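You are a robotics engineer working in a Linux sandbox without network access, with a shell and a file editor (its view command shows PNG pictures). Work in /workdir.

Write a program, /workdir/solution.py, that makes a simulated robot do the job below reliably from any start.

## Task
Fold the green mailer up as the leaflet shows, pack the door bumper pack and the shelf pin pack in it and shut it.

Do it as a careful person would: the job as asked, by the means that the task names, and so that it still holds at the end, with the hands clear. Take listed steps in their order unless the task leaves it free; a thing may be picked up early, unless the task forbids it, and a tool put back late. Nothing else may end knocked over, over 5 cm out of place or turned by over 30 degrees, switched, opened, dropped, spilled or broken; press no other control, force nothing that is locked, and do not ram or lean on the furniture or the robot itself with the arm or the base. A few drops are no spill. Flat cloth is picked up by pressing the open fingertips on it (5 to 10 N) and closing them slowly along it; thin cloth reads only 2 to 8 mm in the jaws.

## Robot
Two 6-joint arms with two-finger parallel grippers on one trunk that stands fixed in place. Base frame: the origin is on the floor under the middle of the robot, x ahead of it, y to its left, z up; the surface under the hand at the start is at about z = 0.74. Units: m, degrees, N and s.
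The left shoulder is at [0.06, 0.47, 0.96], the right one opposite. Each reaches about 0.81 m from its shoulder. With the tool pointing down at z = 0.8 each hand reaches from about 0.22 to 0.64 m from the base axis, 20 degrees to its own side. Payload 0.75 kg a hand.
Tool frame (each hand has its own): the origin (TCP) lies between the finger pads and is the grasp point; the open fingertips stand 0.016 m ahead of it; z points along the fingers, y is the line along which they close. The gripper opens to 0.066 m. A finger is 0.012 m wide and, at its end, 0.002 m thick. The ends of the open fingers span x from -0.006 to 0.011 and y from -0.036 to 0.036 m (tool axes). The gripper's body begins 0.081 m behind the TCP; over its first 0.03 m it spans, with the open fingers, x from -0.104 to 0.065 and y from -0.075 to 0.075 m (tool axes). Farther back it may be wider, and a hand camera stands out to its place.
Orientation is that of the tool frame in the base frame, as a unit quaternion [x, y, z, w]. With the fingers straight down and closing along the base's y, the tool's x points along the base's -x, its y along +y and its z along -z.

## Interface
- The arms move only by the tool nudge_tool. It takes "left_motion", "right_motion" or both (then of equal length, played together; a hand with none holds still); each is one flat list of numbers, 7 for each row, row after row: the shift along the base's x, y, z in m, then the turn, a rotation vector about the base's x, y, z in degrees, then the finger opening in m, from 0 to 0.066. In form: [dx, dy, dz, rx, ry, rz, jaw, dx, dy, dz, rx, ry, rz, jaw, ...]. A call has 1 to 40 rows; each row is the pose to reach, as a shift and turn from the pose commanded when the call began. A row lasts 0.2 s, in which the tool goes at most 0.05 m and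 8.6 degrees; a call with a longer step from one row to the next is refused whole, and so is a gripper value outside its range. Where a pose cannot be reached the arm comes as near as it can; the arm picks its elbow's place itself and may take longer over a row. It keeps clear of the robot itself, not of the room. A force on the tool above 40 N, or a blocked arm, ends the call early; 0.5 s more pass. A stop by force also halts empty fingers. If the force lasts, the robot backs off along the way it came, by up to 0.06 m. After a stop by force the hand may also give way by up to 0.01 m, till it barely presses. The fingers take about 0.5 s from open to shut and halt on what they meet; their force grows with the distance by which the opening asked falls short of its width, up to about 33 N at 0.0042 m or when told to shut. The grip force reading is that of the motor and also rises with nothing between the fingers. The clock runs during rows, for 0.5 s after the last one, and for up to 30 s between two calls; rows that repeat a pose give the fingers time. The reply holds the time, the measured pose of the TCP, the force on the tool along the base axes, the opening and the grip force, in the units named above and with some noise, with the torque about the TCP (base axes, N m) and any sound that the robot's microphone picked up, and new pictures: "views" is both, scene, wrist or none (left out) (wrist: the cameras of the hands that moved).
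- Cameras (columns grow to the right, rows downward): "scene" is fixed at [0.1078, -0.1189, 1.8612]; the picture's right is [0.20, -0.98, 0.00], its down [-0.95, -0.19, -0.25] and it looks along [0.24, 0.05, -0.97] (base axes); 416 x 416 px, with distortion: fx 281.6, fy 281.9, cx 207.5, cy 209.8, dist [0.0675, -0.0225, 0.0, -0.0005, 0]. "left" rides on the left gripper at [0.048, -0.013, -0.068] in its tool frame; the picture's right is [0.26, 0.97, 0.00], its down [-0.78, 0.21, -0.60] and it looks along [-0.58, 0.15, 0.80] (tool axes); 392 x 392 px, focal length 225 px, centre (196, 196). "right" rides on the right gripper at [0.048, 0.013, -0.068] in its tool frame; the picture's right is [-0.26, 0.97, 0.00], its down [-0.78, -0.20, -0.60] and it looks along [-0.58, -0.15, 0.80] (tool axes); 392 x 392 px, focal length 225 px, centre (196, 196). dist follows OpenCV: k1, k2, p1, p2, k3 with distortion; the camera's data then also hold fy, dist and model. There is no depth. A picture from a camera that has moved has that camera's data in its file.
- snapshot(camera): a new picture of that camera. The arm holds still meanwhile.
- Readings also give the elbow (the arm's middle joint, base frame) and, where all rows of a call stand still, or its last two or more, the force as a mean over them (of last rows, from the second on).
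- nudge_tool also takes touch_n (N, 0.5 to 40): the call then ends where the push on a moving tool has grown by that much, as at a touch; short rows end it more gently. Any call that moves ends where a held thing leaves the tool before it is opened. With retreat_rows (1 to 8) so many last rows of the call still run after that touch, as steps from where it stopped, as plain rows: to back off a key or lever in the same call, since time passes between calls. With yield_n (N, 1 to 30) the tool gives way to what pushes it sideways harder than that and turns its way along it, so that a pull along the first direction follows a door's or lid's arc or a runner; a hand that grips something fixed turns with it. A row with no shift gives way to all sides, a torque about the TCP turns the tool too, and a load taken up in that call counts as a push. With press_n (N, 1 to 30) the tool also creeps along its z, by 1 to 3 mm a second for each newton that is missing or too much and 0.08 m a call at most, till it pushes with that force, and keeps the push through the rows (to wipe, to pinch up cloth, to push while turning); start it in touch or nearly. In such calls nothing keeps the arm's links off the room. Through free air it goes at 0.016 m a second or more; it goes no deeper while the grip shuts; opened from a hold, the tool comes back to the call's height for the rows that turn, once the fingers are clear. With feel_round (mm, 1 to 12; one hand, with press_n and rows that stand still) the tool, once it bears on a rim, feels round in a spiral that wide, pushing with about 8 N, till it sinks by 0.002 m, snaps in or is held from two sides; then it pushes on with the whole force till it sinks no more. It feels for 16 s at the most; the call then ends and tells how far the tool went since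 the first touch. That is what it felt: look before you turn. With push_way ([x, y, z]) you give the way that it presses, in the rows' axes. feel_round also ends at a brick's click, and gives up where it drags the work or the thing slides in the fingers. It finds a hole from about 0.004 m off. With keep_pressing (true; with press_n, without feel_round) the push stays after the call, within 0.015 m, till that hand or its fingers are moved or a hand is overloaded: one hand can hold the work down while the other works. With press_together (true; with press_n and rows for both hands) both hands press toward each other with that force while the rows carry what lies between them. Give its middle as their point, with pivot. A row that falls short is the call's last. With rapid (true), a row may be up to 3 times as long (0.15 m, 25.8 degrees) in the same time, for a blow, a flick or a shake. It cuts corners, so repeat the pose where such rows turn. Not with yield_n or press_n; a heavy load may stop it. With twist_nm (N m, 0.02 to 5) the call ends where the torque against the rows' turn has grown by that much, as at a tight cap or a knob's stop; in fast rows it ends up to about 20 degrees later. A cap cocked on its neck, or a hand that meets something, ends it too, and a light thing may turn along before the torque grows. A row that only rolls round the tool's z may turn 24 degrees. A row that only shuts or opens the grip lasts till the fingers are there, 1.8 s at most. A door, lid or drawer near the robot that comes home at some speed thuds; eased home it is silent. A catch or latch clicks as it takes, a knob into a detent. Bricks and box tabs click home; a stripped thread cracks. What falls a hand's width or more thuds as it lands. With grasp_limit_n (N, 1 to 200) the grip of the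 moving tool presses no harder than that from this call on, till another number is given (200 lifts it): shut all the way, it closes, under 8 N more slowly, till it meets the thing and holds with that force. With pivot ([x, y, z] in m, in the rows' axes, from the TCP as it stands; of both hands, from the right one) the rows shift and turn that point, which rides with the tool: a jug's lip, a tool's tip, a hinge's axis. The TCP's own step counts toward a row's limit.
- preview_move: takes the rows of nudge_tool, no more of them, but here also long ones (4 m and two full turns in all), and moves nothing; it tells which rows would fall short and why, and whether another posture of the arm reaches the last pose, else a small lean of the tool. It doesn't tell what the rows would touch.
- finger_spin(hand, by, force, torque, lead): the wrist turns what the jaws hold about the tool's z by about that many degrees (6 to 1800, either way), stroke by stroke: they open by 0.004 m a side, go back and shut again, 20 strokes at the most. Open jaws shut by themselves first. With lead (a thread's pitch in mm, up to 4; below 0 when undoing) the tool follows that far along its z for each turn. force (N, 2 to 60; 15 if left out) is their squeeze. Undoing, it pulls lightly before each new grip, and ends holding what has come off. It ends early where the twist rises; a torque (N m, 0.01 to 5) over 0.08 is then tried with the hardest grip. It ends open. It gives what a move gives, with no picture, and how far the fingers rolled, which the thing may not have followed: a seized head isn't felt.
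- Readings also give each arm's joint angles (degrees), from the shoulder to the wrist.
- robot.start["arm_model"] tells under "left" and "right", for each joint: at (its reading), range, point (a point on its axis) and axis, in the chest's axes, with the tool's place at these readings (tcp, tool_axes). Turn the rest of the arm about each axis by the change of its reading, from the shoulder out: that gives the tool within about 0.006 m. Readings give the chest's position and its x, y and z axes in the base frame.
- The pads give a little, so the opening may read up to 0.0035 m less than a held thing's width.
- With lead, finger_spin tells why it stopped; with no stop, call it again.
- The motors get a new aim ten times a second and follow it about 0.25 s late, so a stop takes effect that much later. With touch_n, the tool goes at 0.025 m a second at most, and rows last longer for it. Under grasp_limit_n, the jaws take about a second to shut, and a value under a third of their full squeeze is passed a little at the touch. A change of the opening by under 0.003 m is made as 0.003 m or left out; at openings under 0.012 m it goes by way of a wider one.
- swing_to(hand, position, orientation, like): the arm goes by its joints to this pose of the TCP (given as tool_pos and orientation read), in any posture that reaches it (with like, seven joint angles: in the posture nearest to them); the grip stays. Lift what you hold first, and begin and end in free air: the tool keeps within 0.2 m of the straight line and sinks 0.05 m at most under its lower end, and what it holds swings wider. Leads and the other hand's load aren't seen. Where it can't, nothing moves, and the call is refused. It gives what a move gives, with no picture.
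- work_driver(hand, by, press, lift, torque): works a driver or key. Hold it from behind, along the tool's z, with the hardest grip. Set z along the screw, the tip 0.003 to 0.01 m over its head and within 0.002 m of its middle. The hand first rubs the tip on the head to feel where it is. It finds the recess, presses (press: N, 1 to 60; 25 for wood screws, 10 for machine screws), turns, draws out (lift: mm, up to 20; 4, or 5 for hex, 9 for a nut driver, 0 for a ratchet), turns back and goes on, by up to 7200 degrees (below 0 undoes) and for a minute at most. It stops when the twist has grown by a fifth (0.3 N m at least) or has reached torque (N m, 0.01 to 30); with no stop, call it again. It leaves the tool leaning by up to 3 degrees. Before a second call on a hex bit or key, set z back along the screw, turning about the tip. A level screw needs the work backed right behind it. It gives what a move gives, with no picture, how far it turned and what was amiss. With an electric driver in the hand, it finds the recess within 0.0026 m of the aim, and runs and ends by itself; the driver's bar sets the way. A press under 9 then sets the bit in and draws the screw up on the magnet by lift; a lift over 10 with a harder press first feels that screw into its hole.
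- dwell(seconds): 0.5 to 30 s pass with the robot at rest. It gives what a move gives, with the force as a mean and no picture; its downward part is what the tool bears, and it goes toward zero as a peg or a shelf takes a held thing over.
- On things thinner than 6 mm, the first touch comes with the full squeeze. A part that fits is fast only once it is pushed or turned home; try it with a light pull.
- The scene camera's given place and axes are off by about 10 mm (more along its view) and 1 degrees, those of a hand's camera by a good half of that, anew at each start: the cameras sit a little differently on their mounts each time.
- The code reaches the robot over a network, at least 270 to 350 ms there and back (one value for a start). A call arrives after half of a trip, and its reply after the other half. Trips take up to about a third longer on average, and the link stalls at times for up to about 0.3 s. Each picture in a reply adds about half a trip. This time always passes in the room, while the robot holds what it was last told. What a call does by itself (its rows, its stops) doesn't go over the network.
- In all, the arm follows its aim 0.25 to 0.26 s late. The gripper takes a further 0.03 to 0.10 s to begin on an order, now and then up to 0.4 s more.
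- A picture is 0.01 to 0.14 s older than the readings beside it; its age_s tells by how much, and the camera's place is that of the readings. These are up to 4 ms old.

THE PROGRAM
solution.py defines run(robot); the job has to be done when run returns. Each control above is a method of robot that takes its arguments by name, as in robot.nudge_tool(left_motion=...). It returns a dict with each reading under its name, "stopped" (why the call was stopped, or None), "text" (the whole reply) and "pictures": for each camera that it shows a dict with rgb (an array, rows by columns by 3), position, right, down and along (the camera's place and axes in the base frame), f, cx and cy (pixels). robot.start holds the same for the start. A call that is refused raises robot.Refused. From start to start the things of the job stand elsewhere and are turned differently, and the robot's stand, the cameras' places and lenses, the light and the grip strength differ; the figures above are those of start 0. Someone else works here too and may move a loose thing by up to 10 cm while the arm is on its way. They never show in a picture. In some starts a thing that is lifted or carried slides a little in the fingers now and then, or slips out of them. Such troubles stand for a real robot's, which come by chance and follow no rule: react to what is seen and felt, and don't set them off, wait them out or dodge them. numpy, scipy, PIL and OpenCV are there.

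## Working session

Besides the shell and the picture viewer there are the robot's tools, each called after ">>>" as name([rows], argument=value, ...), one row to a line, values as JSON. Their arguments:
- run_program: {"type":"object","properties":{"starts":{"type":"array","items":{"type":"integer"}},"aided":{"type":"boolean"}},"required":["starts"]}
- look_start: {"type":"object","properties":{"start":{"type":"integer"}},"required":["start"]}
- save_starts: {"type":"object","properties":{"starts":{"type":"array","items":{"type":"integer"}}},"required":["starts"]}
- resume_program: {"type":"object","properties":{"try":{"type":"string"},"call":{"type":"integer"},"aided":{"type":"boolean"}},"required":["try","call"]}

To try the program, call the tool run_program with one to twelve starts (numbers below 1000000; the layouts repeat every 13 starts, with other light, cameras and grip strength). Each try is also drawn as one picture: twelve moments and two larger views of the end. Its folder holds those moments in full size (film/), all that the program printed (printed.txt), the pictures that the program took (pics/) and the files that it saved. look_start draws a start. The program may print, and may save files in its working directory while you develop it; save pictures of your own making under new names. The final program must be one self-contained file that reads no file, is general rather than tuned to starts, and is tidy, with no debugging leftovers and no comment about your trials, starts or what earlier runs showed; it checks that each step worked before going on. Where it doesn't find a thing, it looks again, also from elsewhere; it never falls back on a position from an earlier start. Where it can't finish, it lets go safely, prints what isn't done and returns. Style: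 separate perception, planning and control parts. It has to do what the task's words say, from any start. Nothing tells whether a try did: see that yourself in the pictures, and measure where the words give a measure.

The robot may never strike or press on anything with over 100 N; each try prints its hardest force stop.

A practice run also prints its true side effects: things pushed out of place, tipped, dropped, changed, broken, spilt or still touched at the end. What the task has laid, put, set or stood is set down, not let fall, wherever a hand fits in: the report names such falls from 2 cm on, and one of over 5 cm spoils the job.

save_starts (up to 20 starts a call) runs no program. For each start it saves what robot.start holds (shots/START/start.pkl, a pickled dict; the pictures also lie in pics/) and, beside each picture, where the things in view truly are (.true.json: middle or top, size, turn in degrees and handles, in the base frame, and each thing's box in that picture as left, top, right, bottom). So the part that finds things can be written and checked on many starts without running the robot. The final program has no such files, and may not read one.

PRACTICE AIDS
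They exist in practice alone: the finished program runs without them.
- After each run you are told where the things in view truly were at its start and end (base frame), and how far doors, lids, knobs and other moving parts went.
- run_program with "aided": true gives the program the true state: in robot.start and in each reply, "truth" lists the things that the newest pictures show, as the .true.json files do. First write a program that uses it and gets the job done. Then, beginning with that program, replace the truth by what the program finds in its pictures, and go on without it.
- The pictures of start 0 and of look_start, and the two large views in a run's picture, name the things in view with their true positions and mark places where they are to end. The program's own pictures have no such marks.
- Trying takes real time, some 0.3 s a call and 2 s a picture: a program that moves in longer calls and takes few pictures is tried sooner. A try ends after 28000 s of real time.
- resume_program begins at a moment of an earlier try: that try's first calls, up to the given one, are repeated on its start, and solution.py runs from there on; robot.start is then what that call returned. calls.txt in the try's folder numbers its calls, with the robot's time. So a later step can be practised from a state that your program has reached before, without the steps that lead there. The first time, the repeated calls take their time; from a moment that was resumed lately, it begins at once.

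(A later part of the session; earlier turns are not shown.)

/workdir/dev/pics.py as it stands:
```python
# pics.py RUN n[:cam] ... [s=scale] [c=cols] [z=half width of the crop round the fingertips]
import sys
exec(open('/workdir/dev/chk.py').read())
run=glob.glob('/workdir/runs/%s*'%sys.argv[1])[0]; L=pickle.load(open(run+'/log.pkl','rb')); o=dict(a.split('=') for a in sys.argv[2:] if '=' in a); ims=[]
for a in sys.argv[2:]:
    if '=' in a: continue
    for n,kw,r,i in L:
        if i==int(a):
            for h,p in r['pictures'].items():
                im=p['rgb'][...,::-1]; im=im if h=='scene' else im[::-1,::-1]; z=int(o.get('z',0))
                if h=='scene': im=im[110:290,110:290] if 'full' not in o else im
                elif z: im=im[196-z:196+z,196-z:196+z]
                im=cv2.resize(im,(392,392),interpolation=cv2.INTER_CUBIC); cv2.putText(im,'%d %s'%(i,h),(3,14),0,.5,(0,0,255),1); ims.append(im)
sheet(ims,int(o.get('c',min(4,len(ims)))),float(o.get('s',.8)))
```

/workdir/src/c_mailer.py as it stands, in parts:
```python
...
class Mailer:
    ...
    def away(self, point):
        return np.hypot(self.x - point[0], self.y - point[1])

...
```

>>> run_program(starts=[33,21,22,23,24,27], aided=true)

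```text
start 33: the program ran to its end; ended at 1574 s after 500 calls; force stops 0; side effects: none; picture: runs/054_start33/film.png
truly, at the start (base frame, m): green mailer middle [0.292, 0.019, 0.741], turned -62.0 degrees; door bumper pack middle [0.235, -0.256, 0.749], turned -99.0 degrees; green mailer inside top [0.296, 0.021, 0.743], turned -62.0 degrees; shelf pin pack middle [0.267, 0.354, 0.749], turned -77.0 degrees; green mailer left lid wing middle [0.407, 0.21, 0.741], turned to 0.0 degrees (shut 90.0, open 0.0); green mailer left back ear middle [0.316, 0.176, 0.741], turned to 0.0 degrees (shut 90.0, open 0.0); green mailer left wall top middle [0.213, 0.169, 0.741], turned to 0.0 degrees (shut 90.0, open 0.0); green mailer left outer wall middle [0.229, 0.138, 0.741], turned to 0.0 degrees (shut 90.0, open 0.0); green mailer left inner wall middle [0.197, 0.199, 0.741], turned to 0.0 degrees (shut 90.0, open 0.0); green mailer lid middle [0.46, 0.107, 0.741], turned to 0.0 degrees (shut 90.0, open 0.0); green mailer back wall middle [0.377, 0.063, 0.741], turned to -0.0 degrees (shut 90.0, open 0.0); green mailer tuck flap middle [0.54, 0.149, 0.741], turned to -0.0 degrees (shut 90.0, open 0.0); green mailer right front ear middle [0.269, -0.139, 0.741], turned to -0.0 degrees (shut 90.0, open 0.0); green mailer front wall middle [0.208, -0.026, 0.741], turned to 0.0 degrees (shut 90.0, open 0.0); green mailer right outer wall middle [0.355, -0.101, 0.741], turned to 0.0 degrees (shut 90.0, open 0.0); green mailer right wall top middle [0.371, -0.132, 0.741], turned to 0.0 degrees (shut 90.0, open 0.0)
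truly, at the end (base frame, m): green mailer right wall top middle [0.355, -0.107, 0.805], turned to 81.1 degrees (shut 90.0, open 0.0); green mailer left wall top middle [0.336, 0.093, 0.805], turned to 80.2 degrees (shut 90.0, open 0.0); green mailer right lid wing middle [0.354, -0.099, 0.779], turned to 89.1 degrees (shut 90.0, open 0.0); green mailer left lid wing middle [0.337, 0.08, 0.779], turned to 102.9 degrees (shut 90.0, open 0.0); green mailer left outer wall middle [0.336, 0.096, 0.773], turned to 89.6 degrees (shut 90.0, open 0.0); green mailer left inner wall middle [0.337, 0.089, 0.775], turned to 99.0 degrees (shut 90.0, open 0.0); green mailer right outer wall middle [0.356, -0.11, 0.773], turned to 89.6 degrees (shut 90.0, open 0.0); green mailer right inner wall middle [0.355, -0.103, 0.775], turned to 98.2 degrees (shut 90.0, open 0.0); green mailer lid middle [0.346, -0.007, 0.802], turned to 91.0 degrees (shut 90.0, open 0.0); green mailer front wall middle [0.282, -0.013, 0.773], turned to 89.3 degrees (shut 90.0, open 0.0); green mailer tuck flap middle [0.285, -0.013, 0.772], turned to 88.6 degrees (shut 90.0, open 0.0); green mailer back wall middle [0.409, -0.001, 0.773], turned to 91.1 degrees (shut 90.0, open 0.0); mailer leaflet middle [0.621, -0.447, 0.873], turned -71.0 degrees
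truly, parts that move: green mailer left lid wing turns from 90 (shut) to 0 (open) degrees: 0 at the start, -15.3 to 172 on the way, 102.9 at the end; green mailer left back ear turns from 90 (shut) to 0 (open) degrees: 0 at the start, -42.8 to 152.7 on the way, 89.6 at the end; green mailer left wall top turns from 90 (shut) to 0 (open) degrees: 0 at the start, -0.1 to 99.2 on the way, 80.2 at the end; green mailer left outer wall turns from 90 (shut) to 0 (open) degrees: 0 at the start, 0 to 90.4 on the way, 89.6 at the end; green mailer left inner wall turns from 90 (shut) to 0 (open) degrees: 0 at the start, 0 to 112.6 on the way, 99 at the end; green mailer lid turns from 90 (shut) to 0 (open) degrees: 0 at the start, -61.2 to 91 on the way, 91 at the end; green mailer back wall turns from 90 (shut) to 0 (open) degrees: -0 at the start, -0 to 102.7 on the way, 91.1 at the end; green mailer tuck flap turns from 90 (shut) to 0 (open) degrees: -0 at the start, -1.4 to 120.2 on the way, 88.6 at the end

start 21: the program ran to its end; ended at 1839 s after 621 calls; force stops 0; side effects: none; picture: runs/054_start21/film.png
truly, at the start (base frame, m): green mailer middle [0.278, -0.066, 0.741], turned -101.0 degrees; door bumper pack middle [0.35, -0.409, 0.749], turned -67.0 degrees; green mailer inside top [0.282, -0.067, 0.743], turned -101.0 degrees; shelf pin pack middle [0.407, 0.286, 0.749], turned 27.0 degrees; green mailer right lid wing middle [0.442, -0.217, 0.741], turned to 0.0 degrees (shut 90.0, open 0.0); green mailer right back ear middle [0.345, -0.211, 0.741], turned to 0.0 degrees (shut 90.0, open 0.0); green mailer left outer wall middle [0.305, 0.066, 0.741], turned to 0.0 degrees (shut 90.0, open 0.0); green mailer left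 wall top middle [0.312, 0.1, 0.741], turned to 0.0 degrees (shut 90.0, open 0.0); green mailer left front ear middle [0.211, 0.079, 0.741], turned to -0.0 degrees (shut 90.0, open 0.0); green mailer left inner wall middle [0.318, 0.134, 0.741], turned to 0.0 degrees (shut 90.0, open 0.0); green mailer right wall top middle [0.244, -0.233, 0.741], turned to 0.0 degrees (shut 90.0, open 0.0); green mailer right outer wall middle [0.251, -0.198, 0.741], turned to 0.0 degrees (shut 90.0, open 0.0); green mailer right inner wall middle [0.237, -0.266, 0.741], turned to 0.0 degrees (shut 90.0, open 0.0); green mailer left back ear middle [0.396, 0.041, 0.741], turned to 0.0 degrees (shut 90.0, open 0.0); green mailer lid middle [0.464, -0.104, 0.741], turned to -0.0 degrees (shut 90.0, open 0.0); green mailer back wall middle [0.372, -0.085, 0.741], turned to -0.0 degrees (shut 90.0, open 0.0)
truly, at the end (base frame, m): green mailer middle [0.466, -0.025, 0.741], turned -98.0 degrees; shelf pin pack middle [0.459, 0.019, 0.752], turned 174.0 degrees; green mailer tuck flap middle [0.396, -0.015, 0.864], turned to 45.8 degrees (shut 90.0, open 0.0); green mailer right lid wing middle [0.45, -0.116, 0.818], turned to 89.0 degrees (shut 90.0, open 0.0); green mailer right wall top middle [0.453, -0.124, 0.805], turned to 80.6 degrees (shut 90.0, open 0.0); green mailer left lid wing middle [0.474, 0.062, 0.819], turned to 102.6 degrees (shut 90.0, open 0.0); green mailer lid middle [0.476, -0.026, 0.838], turned to 56.9 degrees (shut 90.0, open 0.0); green mailer left wall top middle [0.48, 0.074, 0.805], turned to 80.7 degrees (shut 90.0, open 0.0); green mailer right outer wall middle [0.452, -0.127, 0.773], turned to 89.6 degrees (shut 90.0, open 0.0); green mailer right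 inner wall middle [0.453, -0.12, 0.775], turned to 98.7 degrees (shut 90.0, open 0.0); green mailer left outer wall middle [0.48, 0.078, 0.773], turned to 89.6 degrees (shut 90.0, open 0.0); green mailer front wall middle [0.403, -0.016, 0.773], turned to 91.0 degrees (shut 90.0, open 0.0); green mailer back wall middle [0.529, -0.033, 0.773], turned to 91.2 degrees (shut 90.0, open 0.0); mailer leaflet middle [0.651, -0.531, 0.873], turned -84.0 degrees
truly, parts that move: green mailer right lid wing turns from 90 (shut) to 0 (open) degrees: 0 at the start, 0 to 172 on the way, 89 at the end; green mailer right back ear turns from 90 (shut) to 0 (open) degrees: 0 at the start, -47.7 to 150.8 on the way, 89.6 at the end; green mailer left outer wall turns from 90 (shut) to 0 (open) degrees: 0 at the start, 0 to 90.8 on the way, 89.6 at the end; green mailer left wall top turns from 90 (shut) to 0 (open) degrees: 0 at the start, 0 to 98.5 on the way, 80.7 at the end; green mailer left front ear turns from 90 (shut) to 0 (open) degrees: -0 at the start, -42.4 to 151 on the way, 89.6 at the end; green mailer left inner wall turns from 90 (shut) to 0 (open) degrees: 0 at the start, 0 to 116.5 on the way, 98.6 at the end; green mailer right wall top turns from 90 (shut) to 0 (open) degrees: 0 at the start, -0.2 to 98.9 on the way, 80.6 at the end; green mailer right outer wall turns from 90 (shut) to 0 (open) degrees: 0 at the start, -1.1 to 90.8 on the way, 89.6 at the end

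start 22: the program ran to its end; ended at 2065 s after 741 calls; force stops 0; side effects: none; picture: runs/054_start22/film.png
truly, at the start (base frame, m): green mailer middle [0.32, 0.009, 0.741], turned -112.0 degrees; door bumper pack middle [0.571, -0.246, 0.749], turned -29.0 degrees; green mailer inside top [0.324, 0.008, 0.743], turned -112.0 degrees; shelf pin pack middle [0.293, 0.286, 0.749], turned 86.0 degrees; green mailer left outer wall middle [0.371, 0.134, 0.741], turned to 0.0 degrees (shut 90.0, open 0.0); green mailer left front ear middle [0.281, 0.164, 0.741], turned to -0.0 degrees (shut 90.0, open 0.0); green mailer right back ear middle [0.359, -0.145, 0.741], turned to 0.0 degrees (shut 90.0, open 0.0); green mailer left wall top middle [0.384, 0.167, 0.741], turned to 0.0 degrees (shut 90.0, open 0.0); green mailer right outer wall middle [0.27, -0.116, 0.741], turned to 0.0 degrees (shut 90.0, open 0.0); green mailer right wall top middle [0.256, -0.148, 0.741], turned to 0.0 degrees (shut 90.0, open 0.0); green mailer left inner wall middle [0.397, 0.199, 0.741], turned to 0.0 degrees (shut 90.0, open 0.0); green mailer right inner wall middle [0.244, -0.18, 0.741], turned to 0.0 degrees (shut 90.0, open 0.0); green mailer front wall middle [0.232, 0.045, 0.741], turned to 0.0 degrees (shut 90.0, open 0.0); green mailer left back ear middle [0.456, 0.093, 0.741], turned to 0.0 degrees (shut 90.0, open 0.0); green mailer back wall middle [0.409, -0.027, 0.741], turned to -0.0 degrees (shut 90.0, open 0.0); green mailer right lid wing middle [0.454, -0.169, 0.741], turned to 0.0 degrees (shut 90.0, open 0.0)
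truly, at the end (base frame, m): green mailer middle [0.581, -0.018, 0.741], turned -90.0 degrees; door bumper pack middle [0.569, -0.059, 0.752], turned -2.0 degrees; shelf pin pack middle [0.564, 0.023, 0.752], turned 2.0 degrees; green mailer tuck flap middle [0.516, -0.018, 0.86], turned to 63.8 degrees (shut 90.0, open 0.0); green mailer right lid wing middle [0.578, -0.105, 0.821], turned to 102.5 degrees (shut 90.0, open 0.0); green mailer right wall top middle [0.58, -0.118, 0.805], turned to 80.8 degrees (shut 90.0, open 0.0); green mailer lid middle [0.592, -0.018, 0.84], turned to 54.7 degrees (shut 90.0, open 0.0); green mailer right outer wall middle [0.58, -0.122, 0.773], turned to 89.6 degrees (shut 90.0, open 0.0); green mailer left lid wing middle [0.577, 0.074, 0.821], turned to 91.1 degrees (shut 90.0, open 0.0); green mailer front wall middle [0.517, -0.018, 0.773], turned to 90.7 degrees (shut 90.0, open 0.0); green mailer left wall top middle [0.581, 0.082, 0.805], turned to 81.1 degrees (shut 90.0, open 0.0); green mailer left outer wall middle [0.581, 0.085, 0.773], turned to 89.6 degrees (shut 90.0, open 0.0); green mailer back wall middle [0.644, -0.018, 0.773], turned to 91.1 degrees (shut 90.0, open 0.0)
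truly, parts that move: green mailer left outer wall turns from 90 (shut) to 0 (open) degrees: 0 at the start, 0 to 91.6 on the way, 89.6 at the end; green mailer left front ear turns from 90 (shut) to 0 (open) degrees: -0 at the start, -39.7 to 149.3 on the way, 89.6 at the end; green mailer right back ear turns from 90 (shut) to 0 (open) degrees: 0 at the start, -52.9 to 152.3 on the way, 89.6 at the end; green mailer left wall top turns from 90 (shut) to 0 (open) degrees: 0 at the start, 0 to 99.4 on the way, 81.1 at the end; green mailer right outer wall turns from 90 (shut) to 0 (open) degrees: 0 at the start, -1.9 to 91.1 on the way, 89.6 at the end; green mailer right wall top turns from 90 (shut) to 0 (open) degrees: 0 at the start, -0.1 to 99 on the way, 80.8 at the end; green mailer left inner wall turns from 90 (shut) to 0 (open) degrees: 0 at the start, 0 to 116.7 on the way, 98.2 at the end; green mailer right inner wall turns from 90 (shut) to 0 (open) degrees: 0 at the start, 0 to 114.1 on the way, 98.5 at the end

start 23: the program ran to its end; ended at 1668 s after 529 calls; force stops 0; side effects: none; picture: runs/054_start23/film.png
truly, at the start (base frame, m): green mailer middle [0.31, 0.055, 0.741], turned -121.0 degrees; door bumper pack middle [0.472, -0.249, 0.749], turned 162.0 degrees; green mailer inside top [0.313, 0.053, 0.743], turned -121.0 degrees; shelf pin pack middle [0.41, 0.408, 0.749], turned 9.0 degrees; green mailer left outer wall middle [0.379, 0.171, 0.741], turned to 0.0 degrees (shut 90.0, open 0.0); green mailer left wall top middle [0.397, 0.201, 0.741], turned to 0.0 degrees (shut 90.0, open 0.0); green mailer left inner wall middle [0.414, 0.231, 0.741], turned to 0.0 degrees (shut 90.0, open 0.0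); green mailer left front ear middle [0.295, 0.214, 0.741], turned to -0.0 degrees (shut 90.0, open 0.0); green mailer left back ear middle [0.457, 0.118, 0.741], turned to 0.0 degrees (shut 90.0, open 0.0); green mailer right outer wall middle [0.241, -0.061, 0.741], turned to 0.0 degrees (shut 90.0, open 0.0); green mailer right back ear middle [0.325, -0.103, 0.741], turned to 0.0 degrees (shut 90.0, open 0.0); green mailer right wall top middle [0.223, -0.091, 0.741], turned to 0.0 degrees (shut 90.0, open 0.0); green mailer right inner wall middle [0.205, -0.12, 0.741], turned to 0.0 degrees (shut 90.0, open 0.0); green mailer front wall middle [0.228, 0.104, 0.741], turned to 0.0 degrees (shut 90.0, open 0.0); green mailer back wall middle [0.392, 0.006, 0.741], turned to -0.0 degrees (shut 90.0, open 0.0); green mailer right front ear middle [0.163, -0.007, 0.741], turned to -0.0 degrees (shut 90.0, open 0.0)
truly, at the end (base frame, m): green mailer right wall top middle [0.365, -0.108, 0.805], turned to 81.0 degrees (shut 90.0, open 0.0); green mailer left wall top middle [0.351, 0.092, 0.805], turned to 80.6 degrees (shut 90.0, open 0.0); green mailer right lid wing middle [0.364, -0.094, 0.779], turned to 103.0 degrees (shut 90.0, open 0.0); green mailer right outer wall middle [0.366, -0.111, 0.773], turned to 89.6 degrees (shut 90.0, open 0.0); green mailer left lid wing middle [0.352, 0.079, 0.779], turned to 102.9 degrees (shut 90.0, open 0.0); green mailer right inner wall middle [0.365, -0.104, 0.775], turned to 98.3 degrees (shut 90.0, open 0.0); green mailer left outer wall middle [0.351, 0.095, 0.773], turned to 89.6 degrees (shut 90.0, open 0.0); green mailer left inner wall middle [0.351, 0.088, 0.775], turned to 98.6 degrees (shut 90.0, open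 0.0); green mailer lid middle [0.359, -0.008, 0.802], turned to 91.0 degrees (shut 90.0, open 0.0); green mailer front wall middle [0.294, -0.012, 0.773], turned to 89.2 degrees (shut 90.0, open 0.0); green mailer back wall middle [0.421, -0.003, 0.773], turned to 91.2 degrees (shut 90.0, open 0.0)
truly, parts that move: green mailer left outer wall turns from 90 (shut) to 0 (open) degrees: 0 at the start, 0 to 90.8 on the way, 89.6 at the end; green mailer left wall top turns from 90 (shut) to 0 (open) degrees: 0 at the start, -0.4 to 98 on the way, 80.6 at the end; green mailer left inner wall turns from 90 (shut) to 0 (open) degrees: 0 at the start, 0 to 116.5 on the way, 98.6 at the end; green mailer left front ear turns from 90 (shut) to 0 (open) degrees: -0 at the start, -57.4 to 159.2 on the way, 89.6 at the end; green mailer left back ear turns from 90 (shut) to 0 (open) degrees: 0 at the start, -47.7 to 152.5 on the way, 89.6 at the end; green mailer right outer wall turns from 90 (shut) to 0 (open) degrees: 0 at the start, -0.1 to 90.2 on the way, 89.6 at the end; green mailer right back ear turns from 90 (shut) to 0 (open) degrees: 0 at the start, -47.7 to 151.1 on the way, 89.6 at the end; green mailer right wall top turns from 90 (shut) to 0 (open) degrees: 0 at the start, -0.4 to 94.7 on the way, 81 at the end

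start 24: the program ran to its end; ended at 1546 s after 511 calls; force stops 1, the hardest at 40 N; side effects: none; picture: runs/054_start24/film.png
truly, at the start (base frame, m): green mailer middle [0.31, 0.031, 0.741], turned -73.0 degrees; door bumper pack middle [0.371, -0.308, 0.749], turned -1.0 degrees; green mailer inside top [0.313, 0.032, 0.743], turned -73.0 degrees; shelf pin pack middle [0.35, 0.303, 0.749], turned 130.0 degrees; green mailer right inner wall middle [0.371, -0.164, 0.741], turned to 0.0 degrees (shut 90.0, open 0.0); green mailer right wall top middle [0.36, -0.131, 0.741], turned to 0.0 degrees (shut 90.0, open 0.0); green mailer right outer wall middle [0.35, -0.098, 0.741], turned to 0.0 degrees (shut 90.0, open 0.0); green mailer right back ear middle [0.438, -0.064, 0.741], turned to 0.0 degrees (shut 90.0, open 0.0); green mailer right front ear middle [0.258, -0.12, 0.741], turned to -0.0 degrees (shut 90.0, open 0.0); green mailer left back ear middle [0.361, 0.182, 0.741], turned to 0.0 degrees (shut 90.0, open 0.0); green mailer left lid wing middle [0.457, 0.198, 0.741], turned to 0.0 degrees (shut 90.0, open 0.0); green mailer right lid wing middle [0.526, -0.023, 0.741], turned to 0.0 degrees (shut 90.0, open 0.0); green mailer left outer wall middle [0.269, 0.159, 0.741], turned to 0.0 degrees (shut 90.0, open 0.0); green mailer left wall top middle [0.259, 0.193, 0.741], turned to 0.0 degrees (shut 90.0, open 0.0); green mailer back wall middle [0.401, 0.059, 0.741], turned to -0.0 degrees (shut 90.0, open 0.0); green mailer left inner wall middle [0.249, 0.225, 0.741], turned to 0.0 degrees (shut 90.0, open 0.0)
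truly, at the end (base frame, m): green mailer left wall top middle [0.338, 0.099, 0.805], turned to 80.5 degrees (shut 90.0, open 0.0); green mailer right wall top middle [0.356, -0.101, 0.805], turned to 81.7 degrees (shut 90.0, open 0.0); green mailer left lid wing middle [0.339, 0.09, 0.779], turned to 91.3 degrees (shut 90.0, open 0.0); green mailer right lid wing middle [0.355, -0.093, 0.779], turned to 89.1 degrees (shut 90.0, open 0.0); green mailer left outer wall middle [0.338, 0.102, 0.773], turned to 89.6 degrees (shut 90.0, open 0.0); green mailer left inner wall middle [0.339, 0.095, 0.775], turned to 98.8 degrees (shut 90.0, open 0.0); green mailer right outer wall middle [0.357, -0.104, 0.773], turned to 89.6 degrees (shut 90.0, open 0.0); green mailer right inner wall middle [0.356, -0.097, 0.774], turned to 97.6 degrees (shut 90.0, open 0.0); green mailer lid middle [0.348, -0.001, 0.802], turned to 91.0 degrees (shut 90.0, open 0.0); green mailer front wall middle [0.283, -0.007, 0.773], turned to 89.3 degrees (shut 90.0, open 0.0); green mailer tuck flap middle [0.286, -0.007, 0.772], turned to 88.6 degrees (shut 90.0, open 0.0); green mailer back wall middle [0.41, 0.004, 0.773], turned to 91.1 degrees (shut 90.0, open 0.0)
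truly, parts that move: green mailer right inner wall turns from 90 (shut) to 0 (open) degrees: 0 at the start, 0 to 111 on the way, 97.6 at the end; green mailer right wall top turns from 90 (shut) to 0 (open) degrees: 0 at the start, -0.3 to 98.4 on the way, 81.7 at the end; green mailer right outer wall turns from 90 (shut) to 0 (open) degrees: 0 at the start, 0 to 90.2 on the way, 89.6 at the end; green mailer right back ear turns from 90 (shut) to 0 (open) degrees: 0 at the start, -54.3 to 152.1 on the way, 89.6 at the end; green mailer right front ear turns from 90 (shut) to 0 (open) degrees: -0 at the start, -23.5 to 154.5 on the way, 89.6 at the end; green mailer left back ear turns from 90 (shut) to 0 (open) degrees: 0 at the start, -54.3 to 154 on the way, 89.6 at the end; green mailer left lid wing turns from 90 (shut) to 0 (open) degrees: 0 at the start, -14.2 to 155.7 on the way, 91.3 at the end; green mailer right lid wing turns from 90 (shut) to 0 (open) degrees: 0 at the start, 0 to 172 on the way, 89.1 at the end

start 27: the program ran to its end; ended at 1325 s after 437 calls; force stops 1, the hardest at 40 N; side effects: none; picture: runs/054_start27/film.png
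truly, at the start (base frame, m): green mailer middle [0.271, 0.039, 0.741], turned -101.0 degrees; door bumper pack middle [0.37, -0.211, 0.749], turned 131.0 degrees; green mailer inside top [0.275, 0.039, 0.743], turned -101.0 degrees; shelf pin pack middle [0.575, 0.235, 0.749], turned -8.0 degrees; green mailer right outer wall middle [0.245, -0.093, 0.741], turned to 0.0 degrees (shut 90.0, open 0.0); green mailer left outer wall middle [0.296, 0.172, 0.741], turned to 0.0 degrees (shut 90.0, open 0.0); green mailer left back ear middle [0.388, 0.148, 0.741], turned to 0.0 degrees (shut 90.0, open 0.0); green mailer left wall top middle [0.303, 0.206, 0.741], turned to 0.0 degrees (shut 90.0, open 0.0); green mailer right wall top middle [0.239, -0.128, 0.741], turned to 0.0 degrees (shut 90.0, open 0.0); green mailer right back ear middle [0.339, -0.105, 0.741], turned to 0.0 degrees (shut 90.0, open 0.0); green mailer left inner wall middle [0.309, 0.24, 0.741], turned to 0.0 degrees (shut 90.0, open 0.0); green mailer right inner wall middle [0.232, -0.161, 0.741], turned to 0.0 degrees (shut 90.0, open 0.0); green mailer right front ear middle [0.154, -0.069, 0.741], turned to -0.0 degrees (shut 90.0, open 0.0); green mailer back wall middle [0.365, 0.021, 0.741], turned to -0.0 degrees (shut 90.0, open 0.0); green mailer left front ear middle [0.203, 0.183, 0.741], turned to -0.0 degrees (shut 90.0, open 0.0); green mailer left lid wing middle [0.48, 0.117, 0.741], turned to 0.0 degrees (shut 90.0, open 0.0)
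truly, at the end (base frame, m): green mailer middle [0.366, 0.087, 0.741], turned -92.0 degrees; door bumper pack middle [0.362, -0.379, 0.749], turned 180.0 degrees; green mailer inside top [0.37, 0.087, 0.743], turned -92.0 degrees; shelf pin pack middle [0.345, 0.446, 0.749], turned 180.0 degrees; green mailer right lid wing middle [0.479, -0.032, 0.851], turned to 0.3 degrees (shut 90.0, open 0.0); green mailer left inner wall middle [0.371, 0.258, 0.815], turned to 5.3 degrees (shut 90.0, open 0.0); green mailer right inner wall middle [0.363, -0.026, 0.808], turned to 72.6 degrees (shut 90.0, open 0.0); green mailer right wall top middle [0.362, -0.055, 0.795], turned to 36.3 degrees (shut 90.0, open 0.0); green mailer left wall top middle [0.37, 0.238, 0.788], turned to 4.9 degrees (shut 90.0, open 0.0); green mailer left front ear middle [0.334, 0.189, 0.772], turned to 88.0 degrees (shut 90.0, open 0.0); green mailer right back ear middle [0.403, -0.015, 0.776], turned to 89.4 degrees (shut 90.0, open 0.0); green mailer tuck flap middle [0.543, 0.081, 0.916], turned to -1.3 degrees (shut 90.0, open 0.0); green mailer right outer wall middle [0.362, -0.036, 0.767], turned to 52.3 degrees (shut 90.0, open 0.0); green mailer right front ear middle [0.328, -0.012, 0.772], turned to 89.4 degrees (shut 90.0, open 0.0); green mailer lid middle [0.481, 0.083, 0.85], turned to -33.7 degrees (shut 90.0, open 0.0); green mailer left lid wing middle [0.484, 0.199, 0.853], turned to 7.1 degrees (shut 90.0, open 0.0)
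truly, parts that move: green mailer right outer wall turns from 90 (shut) to 0 (open) degrees: 0 at the start, -1.3 to 91.2 on the way, 52.3 at the end; green mailer left outer wall turns from 90 (shut) to 0 (open) degrees: 0 at the start, 0 to 90.9 on the way, 43.8 at the end; green mailer left back ear turns from 90 (shut) to 0 (open) degrees: 0 at the start, -36.2 to 149.4 on the way, 87.7 at the end; green mailer left wall top turns from 90 (shut) to 0 (open) degrees: 0 at the start, 0 to 12 on the way, 4.9 at the end; green mailer right wall top turns from 90 (shut) to 0 (open) degrees: 0 at the start, -0.4 to 70.6 on the way, 36.3 at the end; green mailer right back ear turns from 90 (shut) to 0 (open) degrees: 0 at the start, -36.2 to 154.5 on the way, 89.4 at the end; green mailer left inner wall turns from 90 (shut) to 0 (open) degrees: 0 at the start, -0.1 to 10.8 on the way, 5.3 at the end; green mailer right inner wall turns from 90 (shut) to 0 (open) degrees: 0 at the start, 0 to 121.2 on the way, 72.6 at the end
```

```bash
cd /workdir; python3 dev/o.py 054 0 8 g='Back|Trouble|Error|mf0.[1-9]|None|sound' n=12 w=150;  python3 dev/o.py 054 10 12 n=26 w=150
```

```text
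# 054_start21
sound 278  click, click
sound 306  click, click
1795, in run < 1685, in shut < 1239, in achieve <run_path>.Trouble: it did not work in 4 tries
# 054_start22
Backing off, as the left inner does not come off the table
sound 348  click, click
sound 376  click, click
1795, in run < 1685, in shut < 1239, in achieve <run_path>.Trouble: it did not work in 4 tries
# 054_start23
sound 289  click, click
sound 317  click, click
# 054_start24
sound 302  click, click stops so far: 1,
sound 330  click, click stops so far: 1,
# 054_start27
Backing off, as a move was cut short: stopped in row 3 (right hand): the force on the tool passed its limit at 40 N (the readings are from after the s
1795, in run < 1223, in <lambda> < 1565, in side < 1239, in achieve <run_path>.Trouble: it did not work in 4 tries
# 054_start33
45 S2 @296 21 -63.0 | mf0.12 e3.2 1.6 -0.9
60 S2 @295 21 -63.0 | mf0.11 e2.7 1.5 -0.9
sound 291  click, click
sound 319  click, click
# 054_start21
== 10 c331
342 held @360 81 -90.5 front=90 back=90 lid=-34 tuck=70 lt=80.6 lw=154 rt=80.5 | miss [1.8 0.6 0.9] F [-2.9 -2.1 1.4] op 22.2
349 S2 @358 82 -90.6 front=90 back=89 lid=-36 tuck=71 lw=74 | mf0.02 e-1.8 1.0 -0.1
361 held @360 81 -90.5 lid=-38 lw=172 | miss [-2 2.3 1.8] F [-1.2 -3 3.3] op 7.5
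368 S2 @357 81 -90.6 lw=103 | mf0.02 e-1.4 0.5 0.0
380 held @359 81 -90.3 rw=155 | miss [-2 -0.6 1.7] F [ 2.3 -1.1 1.2] op 22.2
387 S2 @358 82 -90.3 rw=73 | mf0.03 e-1.8 0.9 -0.0
400 held @359 81 -90.3 rw=172 | miss [0.8 2.2 1.7] F [ 2.9 -3.3 2.8] op 7.7
407 S2 @357 82 -90.3 rw=84 | mf0.03 e-1.8 0.8 -0.0
== 11 c407
409 PACK shelf true [333 451 749] 1.0 0 seen [340, 444], 1)
419 S2 @351 -11 -84.5 | mf0.05 e-1.5 0.6 0.1
421 PACK shelf true [333 451 749] 1.0 0 seen [341, 451], 0)
436 S2 @351 -11 -84.5 | mf0.06 e-1.5 0.6 0.1
438 PACK shelf true [345 25 752] -174.0 0 seen [349, 25], 6)
440 PACK door true [ 350 -409 749] -67.0 0 seen [ 349, -416], 106)
442 PACK door true [ 350 -409 749] -67.0 0 seen [ 352, -409], 113)
456 S2 @351 -11 -84.5 | mf0.07 e-1.6 0.8 0.2
458 PACK door true [358 -43 752] 6.0 0 seen [360, -44], 4)
== 12 c458
471 lid @352 -12 -84.7 lid=38 tuck=101 lw=103 rw=87 | miss [ 1.3 -5.6 -5.2] F [2.4 0.9 2.7] op 49.5
474 lid @359 -12 -86.4 lid=56 tuck=104 | miss [ 1.3 -1.5 1 ] F [-0.2 0.2 3 ] op 39.5
476 lid @363 -13 -86.9 lid=70 tuck=93 rw=89 | miss [ 2.4 -1.3 3.7] F [ 1.3 -1.4 2 ] op 39.3
...
621 S2 @467 -26 -98.4 | mf0.08 e-2.7 1.5 -0.0 back-2 tuck-4
1795, in run < 1685, in shut < 1239, in achieve <run_path>.Trouble: it did not work in 4 tries
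# 054_start22
== 10 c401
412 held @358 83 -91.1 front=90 back=90 lid=-37 tuck=71 lt=81.0 lw=154 rt=80.6 | miss [ 1.7 -0.7 0.8] F [-2.8 -2 2.5] op 22.1
419 S2 @358 84 -91.1 front=90 back=89 lid=-35 tuck=69 lw=92 rt=81.0 | mf0.03 e-0.0 -0.3 -0.3
431 held @359 84 -90.8 rw=155 | miss [-2.2 -0.8 1.6] F [ 2.8 -3.1 1.6] op 21.8
438 S2 @359 84 -91.0 rw=74 | mf0.03 e-0.4 0.2 -0.1
451 held @359 84 -90.6 rw=172 | miss [1.3 1.9 1.8] F [ 3.5 -3.7 3.3] op 7.7
458 S2 @359 84 -90.9 rw=104 | mf0.03 e-0.3 0.2 -0.2
== 11 c458
460 PACK shelf true [342 452 749] -180.0 0 seen [341, 450], 0)
470 S2 @354 -9 -84.6 | mf0.04 e-0.7 0.3 -0.1
472 PACK shelf true [342 452 749] -180.0 0 seen [344, 451], 0)
487 S2 @354 -9 -84.6 | mf0.04 e-0.5 0.0 -0.1
489 PACK shelf true [358 27 752] 5.0 0 seen [358, 27], 5)
491 PACK door true [ 359 -377 749] 180.0 0 seen [ 351, -375], 15)
493 PACK door true [ 359 -377 749] 180.0 0 seen [ 360, -375], 0)
507 S2 @354 -9 -84.6 | mf0.05 e-0.4 0.4 -0.1
509 PACK door true [366 -42 752] 5.0 0 seen [366, -41], 4)
== 12 c509
522 lid @355 -9 -84.7 lid=36 tuck=107 lw=91 rw=103 | miss [ 0.5 -3.9 -4.3] F [1.6 0.6 2.8] op 47.4
525 lid @361 -9 -85.8 lid=54 tuck=109 | miss [ 1.7 -1.7 1.2] F [ 0.3 -0.1 3.5] op 39.4
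527 lid @364 -11 -86.7 lid=62 tuck=104 | miss [ 3.8 2 11.7] F [-3.9 -1.8 12.2] op 40.6
529 lid @363 -9 -86.3 lid=85 tuck=63 | miss [0.1 2.2 5.5] F [-1.6 0.5 4.9] op 65.0
535 S2 @360 -9 -86.2 lid=55 tuck=59 | mf0.06 e-1.0 0.2 -0.6 back-2
...
741 S2 @580 -17 -90.3 | mf0.12 e11.4 4.6 -5.5 back-2 lid+5 tuck-10 lw+12 rw+5
1795, in run < 1685, in shut < 1239, in achieve <run_path>.Trouble: it did not work in 4 tries
# 054_start23
== 10 c342
353 held @366 78 -91.7 front=91 back=90 lid=-34 tuck=71 lt=80.6 lw=156 rt=80.9 | miss [ 2.3 -0.2 1.4] F [-2.8 -1.1 2.2] op 21.8
360 S2 @367 78 -91.8 front=90 back=89 lid=-36 tuck=70 lw=76 rw=2 | mf0.06 e1.0 0.4 0.0 rfe+5
372 held @367 78 -91.7 lid=-38 lw=172 | miss [-1.1 0.1 2.2] F [-0.4 -2.6 3.1] op 8.0
379 S2 @368 78 -91.8 lw=103 | mf0.07 e0.7 -0.1 0.0 rfe+5
391 held @368 80 -90.4 lid=-3 rw=26 | miss [-0.2 2.7 2.2] F [ 4.2 -1.1 0.8] op 21.8
398 S2 @371 82 -90.6 lid=-15 tuck=63 rw=17 | mf0.07 e1.9 0.5 0.2 back-2 rfe+5
410 held @370 82 -90.8 lid=-16 tuck=64 rw=157 | miss [-2 -1 1.1] F [ 2.1 -1.4 1.8] op 20.2
417 S2 @371 82 -90.8 lid=-20 rw=76 | mf0.08 e1.0 0.4 0.0 rfe+5
430 held @371 82 -90.6 lid=-21 rw=172 | miss [-0.6 -0.6 1.3] F [ 3.4 -3.3 3.3] op 8.0
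437 S2 @372 82 -90.8 rw=105 | mf0.08 e0.6 -0.0 -0.1 rfe+5
== 11 c437
439 PACK shelf true [333 451 749] 0.0 0 seen [334, 445], 2)
449 S2 @352 -11 -84.8 | mf0.12 e0.0 -0.0 0.1 rfe+5
451 PACK shelf true [333 451 749] 0.0 0 seen [338, 451], 0)
466 S2 @352 -11 -84.8 | mf0.13 e0.1 -0.2 0.0 rfe+5
468 PACK shelf true [360 24 752] -174.0 0 seen [359, 23], 5)
470 PACK door true [ 363 -373 749] -179.0 0 seen [ 356, -361], 12)
472 PACK door true [ 363 -373 749] -179.0 0 seen [ 362, -375], 0)
486 S2 @352 -11 -84.9 | mf0.16 e0.4 -0.1 0.0 rfe+5
488 PACK door true [361 -44 752] 6.0 0 seen [360, -46], 5)
== 12 c488
501 lid @353 -11 -85.1 lid=38 tuck=102 lw=103 rw=103 | miss [ 0.1 -5.2 -5.7] F [2.6 1.5 2.4] op 48.8
...
529 S2 @355 -10 -86.2 | mf0.25 e-1.2 -0.3 -0.0 back-2 lid+7 rfe+5
== end call 529 t 1667
# 054_start24
== 10 c355
366 held @361 78 -92.9 front=89 back=90 lid=-38 tuck=71 lt=80.4 lw=156 rt=81.7 | miss [ 2.1 -0.7 1.2] F [-1.8 -2.4 2 ] op 22.4
373 S2 @357 77 -92.1 front=90 back=89 lid=-38 tuck=73 lw=90 rw=2 | mf0.02 e-3.2 -0.2 0.7
385 held @364 78 -90.9 lid=-2 rw=26 | miss [-0.2 2.1 3.2] F [ 3.4 -1.4 1.4] op 21.3
392 S2 @363 81 -89.8 lid=-14 tuck=65 rw=16 | mf0.03 e-2.4 1.1 0.6 back-2
404 held @369 82 -92.0 lid=-15 tuck=64 rw=156 | miss [-2.1 -0.9 1.4] F [ 2.3 -1.1 2.3] op 22.4
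411 S2 @366 83 -91.2 lid=-19 rw=68 | mf0.03 e-3.1 0.0 0.7
424 held @370 82 -91.7 lid=-20 rw=172 | miss [-0.2 0.6 1.3] F [ 4.2 -4.3 2.7] op 8.4
431 S2 @366 82 -91.2 rw=83 | mf0.03 e-2.7 0.2 0.5
== 11 c431
433 PACK shelf true [345 452 749] 180.0 0 seen [348, 445], -2)
443 S2 @353 -9 -85.5 | mf0.04 e-1.1 -0.4 0.4
445 PACK shelf true [345 452 749] 180.0 0 seen [345, 453], 0)
460 S2 @353 -9 -85.5 | mf0.05 e-1.2 -0.3 0.4
462 PACK shelf true [360 27 752] 5.0 0 seen [361, 26], 4)
464 PACK door true [ 359 -373 749] 0.0 0 seen None
466 PACK door true [ 359 -373 749] 0.0 0 seen [ 360, -375], 0)
480 S2 @354 -9 -85.4 | mf0.08 e-1.0 -0.5 0.4
482 PACK door true [365 -41 752] -175.0 0 seen [366, -42], 1)
== 12 c482
495 lid @354 -8 -85.9 lid=37 tuck=110 lw=91 rw=87 | miss [ 0.5 -4.5 -4.1] F [1 1 2.6] op 47.1
497 lid @356 -7 -87.9 lid=60 tuck=115 | miss [-0.3 -6 -5.9] F [ 1.2 -2.2 5.3] op 41.4
499 lid @359 -7 -88.7 lid=75 tuck=106 rw=89 | miss [-1 -3.7 -5.9] F [ 0.6 -0.5 3.2] op 41.4
...
511 S2 @347 -2 -85.1 tuck=90 | mf0.13 e-2.4 -0.4 0.5 back-2 lid+4 rw-6
== end call 511 t 1545
# 054_start27
1795, in run < 1223, in <lambda> < 1565, in side < 1239, in achieve <run_path>.Trouble: it did not work in 4 tries
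# 054_start33
== 10 c344
355 held @361 78 -90.8 front=90 back=90 lid=-34 tuck=70 lt=80.2 lw=157 rt=81.1 | miss [ 1.5 -0.1 1.7] F [-2.6 -1.2 2.7] op 21.1
362 S2 @360 79 -90.6 front=90 back=89 lid=-36 tuck=72 lw=76 | mf0.02 e-1.6 1.2 0.1
374 held @362 79 -90.6 lid=-37 lw=172 | miss [-2.2 1.5 1.3] F [-1.6 -3.2 2.2] op 8.2
381 S2 @360 79 -90.7 lw=102 | mf0.02 e-1.3 0.6 -0.2
393 held @363 78 -90.5 lid=-35 rw=158 | miss [-1 -0.4 2.3] F [ 3.4 -2.9 1.9] op 20.1
400 S2 @362 78 -90.5 rw=75 | mf0.03 e-0.7 0.7 0.0
413 held @363 77 -90.6 rw=172 | miss [-0.6 -0.3 1.5] F [ 1.9 -3.1 2.1] op 8.2
420 S2 @362 78 -90.6 rw=83 | mf0.03 e-0.9 0.5 -0.1
== 11 c420
422 PACK shelf true [342 448 749] -1.0 0 seen [342, 444], -2)
432 S2 @353 -9 -84.6 | mf0.04 e-1.0 1.2 -0.2
434 PACK shelf true [342 448 749] -1.0 0 seen [340, 451], -1)
449 S2 @353 -9 -84.6 | mf0.04 e-1.0 1.1 -0.2
451 PACK shelf true [354 25 752] -175.0 0 seen [354, 26], 5)
453 PACK door true [ 360 -377 749] -180.0 0 seen None
455 PACK door true [ 360 -377 749] -180.0 0 seen [ 362, -376], 0)
469 S2 @353 -9 -84.5 | mf0.06 e-0.8 1.1 -0.2
471 PACK door true [362 -44 752] 6.0 0 seen [362, -43], 5)
== 12 c471
484 lid @353 -10 -84.4 lid=38 tuck=103 lw=103 rw=87 | miss [ 0.8 -4.2 -4.1] F [3.4 1 2.1] op 50.0
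486 lid @356 -9 -85.9 lid=59 tuck=113 | miss [ 1.2 -4.8 -4.7] F [ 1.2 -1.4 3.6] op 40.8
488 lid @358 -8 -86.4 lid=75 tuck=105 rw=89 | miss [-0.4 -3 -6.5] F [ 0.5 -1.2 2.9] op 40.8
...
500 S2 @345 -6 -84.3 | mf0.12 e-1.9 0.6 0.0 back-2 tuck+17 rw-6
== end call 500 t 1572
```

```bash
cd /workdir
python3 dev/o.py 054_start27 7 7 n=24 w=170; python3 dev/o.py 054_start21 12 12 n=22 w=150 | head -17;  python3 dev/o.py 054_start23 12 12 w=150; python3 dev/pics.py 054_start21 471 474 476 478 c=4 s=0.75; cp v/m.png v/m1.png; python3 dev/pics.py 054_start24 495 497 499 501 c=4 s=0.75; python3 -c "
import cv2,numpy as np
cv2.imwrite('v/m.png',np.vstack([cv2.imread('v/m1.png'),cv2.imread('v/m.png')]))"
```

```text
# 054_start27
== 7 c256
271 S2 @365 83 -89.9 front=92 back=81 lid=-33 lfe=89 lbe=88 lo=48 lt=4 li=5 lw=10 rfe=95 rbe=91 ro=47 rt=9 ri=9 | mf0.04 e-1.1 1.2 -0.2
282 over @366 81 -89.9 front=91 back=83 lid=-35 lfe=88 lbe=88 lo=47 lt=5 rfe=92 rbe=91 ro=89.6 rt=70.6 ri=86.3 | miss [1.6 3.5 2.4] F [ 6.7 -3.5 2.2] op 29.9
290 shut @363 84 -89.8 back=91 li=6 lw=7 rt=60.6 ri=119.0 | miss [-0.1 -0.5 -0.4] F [-6.5 2.9 -2.7] op 8.3
294 grip 25 @362 83 -89.8 rt=66.2 ri=113.7 | miss [ 1 -0.4 -0.4] F [-0.5 -0.9 28.1] op 8.3
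296 grip 22 @362 83 -89.8 rt=68.5 ri=111.5 | miss [ 1 -0.6 -0.5] F [ 3.5 -1.3 29.7] op 8.3
298 grip 19 @362 81 -89.9 rfe=90 | miss [ 2.5 -2.6 -11.7] F [-0.6 1 20 ] op 8.6
303 S2 @362 89 -90.0 rfe=91 rbe=87 ro=53 rt=42 ri=40 | mf0.04 e-0.2 4.0 -0.0
312 S2 @361 89 -89.6 rfe=88 | mf0.04 e-0.4 1.0 0.1
322 over @363 88 -89.7 back=83 rbe=89 rt=57 ri=101.2 | miss [2.4 2.4 1.1] F [ 6.1 -3 1.6] op 29.6
330 shut @361 90 -89.7 back=91 lbe=91 rt=60.1 ri=119.5 | miss [-0.2 -0.4 -0.8] F [-5.6 3.4 -1.1] op 8.1
334 grip 25 @360 90 -89.7 lbe=88 rt=68.9 ri=111.1 | miss [ 0.5 -0.5 -0.8] F [ 0.1 0.5 37.8] op 8.3
Backing off, as a move was cut short: stopped in row 3 (right hand): the force on the tool passed its limit at 40 N (the readings are from after the stop); the commanded 
347 S2 @359 98 -90.6 rt=51 ri=58 | mf0.03 e-0.8 0.7 0.2
357 S2 @362 78 -90.9 front=89 rbe=84 | mf0.04 e-0.7 0.9 -0.1
366 S2 @362 78 -90.7 rt=46 ri=62.3 | mf0.04 e-0.9 0.8 -0.0 rbe-5
376 over @363 78 -90.8 front=89 back=89 lo=45 rbe=111 rt=13 ri=107.2 | miss [-9.8 1.3 29.7] F [ 17 -10.8 28.5] op 46.0
384 shut @360 81 -91.0 back=91 rbe=90 rt=58 ri=121.0 | miss [-1.6 -1.1 -1.7] F [-4.5 3.4 -1.6] op 8.1
388 grip 25 @359 79 -90.7 rt=66.1 ri=113.8 | miss [-0.2 -1.4 -0.8] F [ 1.7 -0.7 36.2] op 8.3
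390 grip 22 @359 79 -90.7 rt=69.4 ri=110.6 | miss [-0.3 -1.4 -1 ] F [ 2.6 -0.9 36 ] op 8.3
392 grip 19 @358 77 -90.9 rt=67.7 ri=112.3 | miss [ 2.4 -4.3 -12.6] F [-1.8 2.2 28.1] op 8.8
...
437 S2 @362 92 -91.3 rt=40 ri=41 | mf0.04 e0.2 5.2 -0.2 back-2 rbe-6
1795, in run < 1223, in <lambda> < 1565, in side < 1239, in achieve <run_path>.Trouble: it did not work in 4 tries
# 054_start21
== 12 c458
471 lid @352 -12 -84.7 front=90 lid=38 tuck=101 lt=80.6 lw=103 rt=80.6 rw=87 | miss [ 1.3 -5.6 -5.2] F [2.4 0.9 2.7] op 49.5
474 lid @359 -12 -86.4 lid=56 tuck=104 | miss [ 1.3 -1.5 1 ] F [-0.2 0.2 3 ] op 39.5
476 lid @363 -13 -86.9 lid=70 tuck=93 rw=89 | miss [ 2.4 -1.3 3.7] F [ 1.3 -1.4 2 ] op 39.3
478 lid @361 -11 -86.1 lid=85 tuck=62 | miss [0.9 1.8 6.1] F [-1.2 -1 7.5] op 64.5
484 S2 @357 -11 -85.6 front=90 back=89 lid=56 tuck=57 lw=104 rw=85 | mf0.08 e-1.5 1.3 -0.3 back-2 rw-4
491 lid @367 -12 -88.3 lid=68 tuck=71 | miss [-2.1 -4.4 -6.6] F [ 4.2 1 -0.2] op 48.8
493 lid @373 -13 -90.8 | miss [-2.5 -4.6 -6.7] F [ 3.6 2.1 -0.9] op 40.0
495 lid @373 -13 -90.8 lid=77 | miss [-2.4 -3.2 -6.2] F [0.8 0 1.9] op 40.0
497 lid @370 -14 -88.9 lid=87 tuck=50 | miss [-0.5 1.5 3.4] F [-5.8 -3.2 17.2] op 65.3
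503 S2 @366 -12 -88.8 tuck=54 | mf0.08 e-0.9 0.2 -0.6 back-2 rw-4
510 lid @376 -14 -91.3 lid=70 tuck=70 | miss [-2.2 -3.6 -7.4] F [ 2 1.6 -0.9] op 48.5
512 lid @384 -15 -93.8 | miss [-2 -3.1 -6.9] F [ 3.2 1.2 -1 ] op 39.8
514 lid @384 -15 -93.8 lid=77 | miss [-3.1 -1.7 -6.4] F [1 0.3 2.6] op 39.8
516 lid @381 -17 -92.2 lid=87 tuck=48 | miss [-0.1 1.3 3.6] F [-4.9 -2.8 16.2] op 65.3
522 S2 @377 -15 -91.9 | mf0.08 e-0.4 0.0 -1.0 back-2 rw-4
# 054_start23
== 12 c488
501 lid @353 -11 -85.1 front=90 lid=38 tuck=102 lt=80.6 lw=103 rt=81.0 rw=103 | miss [ 0.1 -5.2 -5.7] F [2.6 1.5 2.4] op 48.8
503 lid @355 -11 -86.3 back=91 lid=59 tuck=111 | miss [ 0.9 -5.9 -6.9] F [-0.3 -0.9 4.1] op 40.0
505 lid @359 -10 -87.2 lid=74 tuck=101 | miss [-1.6 -4.1 -6.5] F [ 0.9 -1.6 2.9] op 39.6
507 lid @356 -9 -86.2 lid=91 tuck=89 | miss [-3.6 2.5 -4 ] F [-3.2 -0.4 9.6] op 64.4
513 S2 @355 -9 -86.2 front=90 back=89 lid=96 tuck=86 lw=104 rw=105 | mf0.20 e-0.8 0.6 0.0 back-2 lid+5 rfe+5
513 S2 @355 -9 -86.2 | mf0.20 e-0.8 0.6 0.0 back-2 lid+5 rfe+5
516 S2 @355 -9 -86.3 | mf0.20 e-1.0 0.2 -0.1 back-2 lid+4 rfe+5
516 S2 @355 -9 -86.3 | mf0.20 e-1.0 0.2 -0.1 back-2 lid+4 rfe+5
519 S2 @355 -9 -86.2 tuck=90 | mf0.25 e-0.9 0.2 0.0 back-2 lid+5 rfe+5
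519 S2 @355 -9 -86.2 | mf0.25 e-0.9 0.2 0.0 back-2 lid+5 rfe+5
523 S2 @355 -9 -86.2 lid=99 | mf0.20 e-0.7 0.5 0.0 back-2 lid+8 rfe+5
523 S2 @355 -9 -86.2 | mf0.20 e-0.7 0.5 0.0 back-2 lid+8 rfe+5
526 S2 @355 -9 -86.2 | mf0.20 e-1.0 0.1 0.0 back-2 lid+7 rfe+5
526 S2 @355 -9 -86.2 | mf0.20 e-1.0 0.1 0.0 back-2 lid+7 rfe+5
529 S2 @355 -10 -86.2 | mf0.25 e-1.2 -0.3 -0.0 back-2 lid+7 rfe+5
529 S2 @355 -10 -86.2 | mf0.25 e-1.2 -0.3 -0.0 back-2 lid+7 rfe+5
== end call 529 t 1667
```

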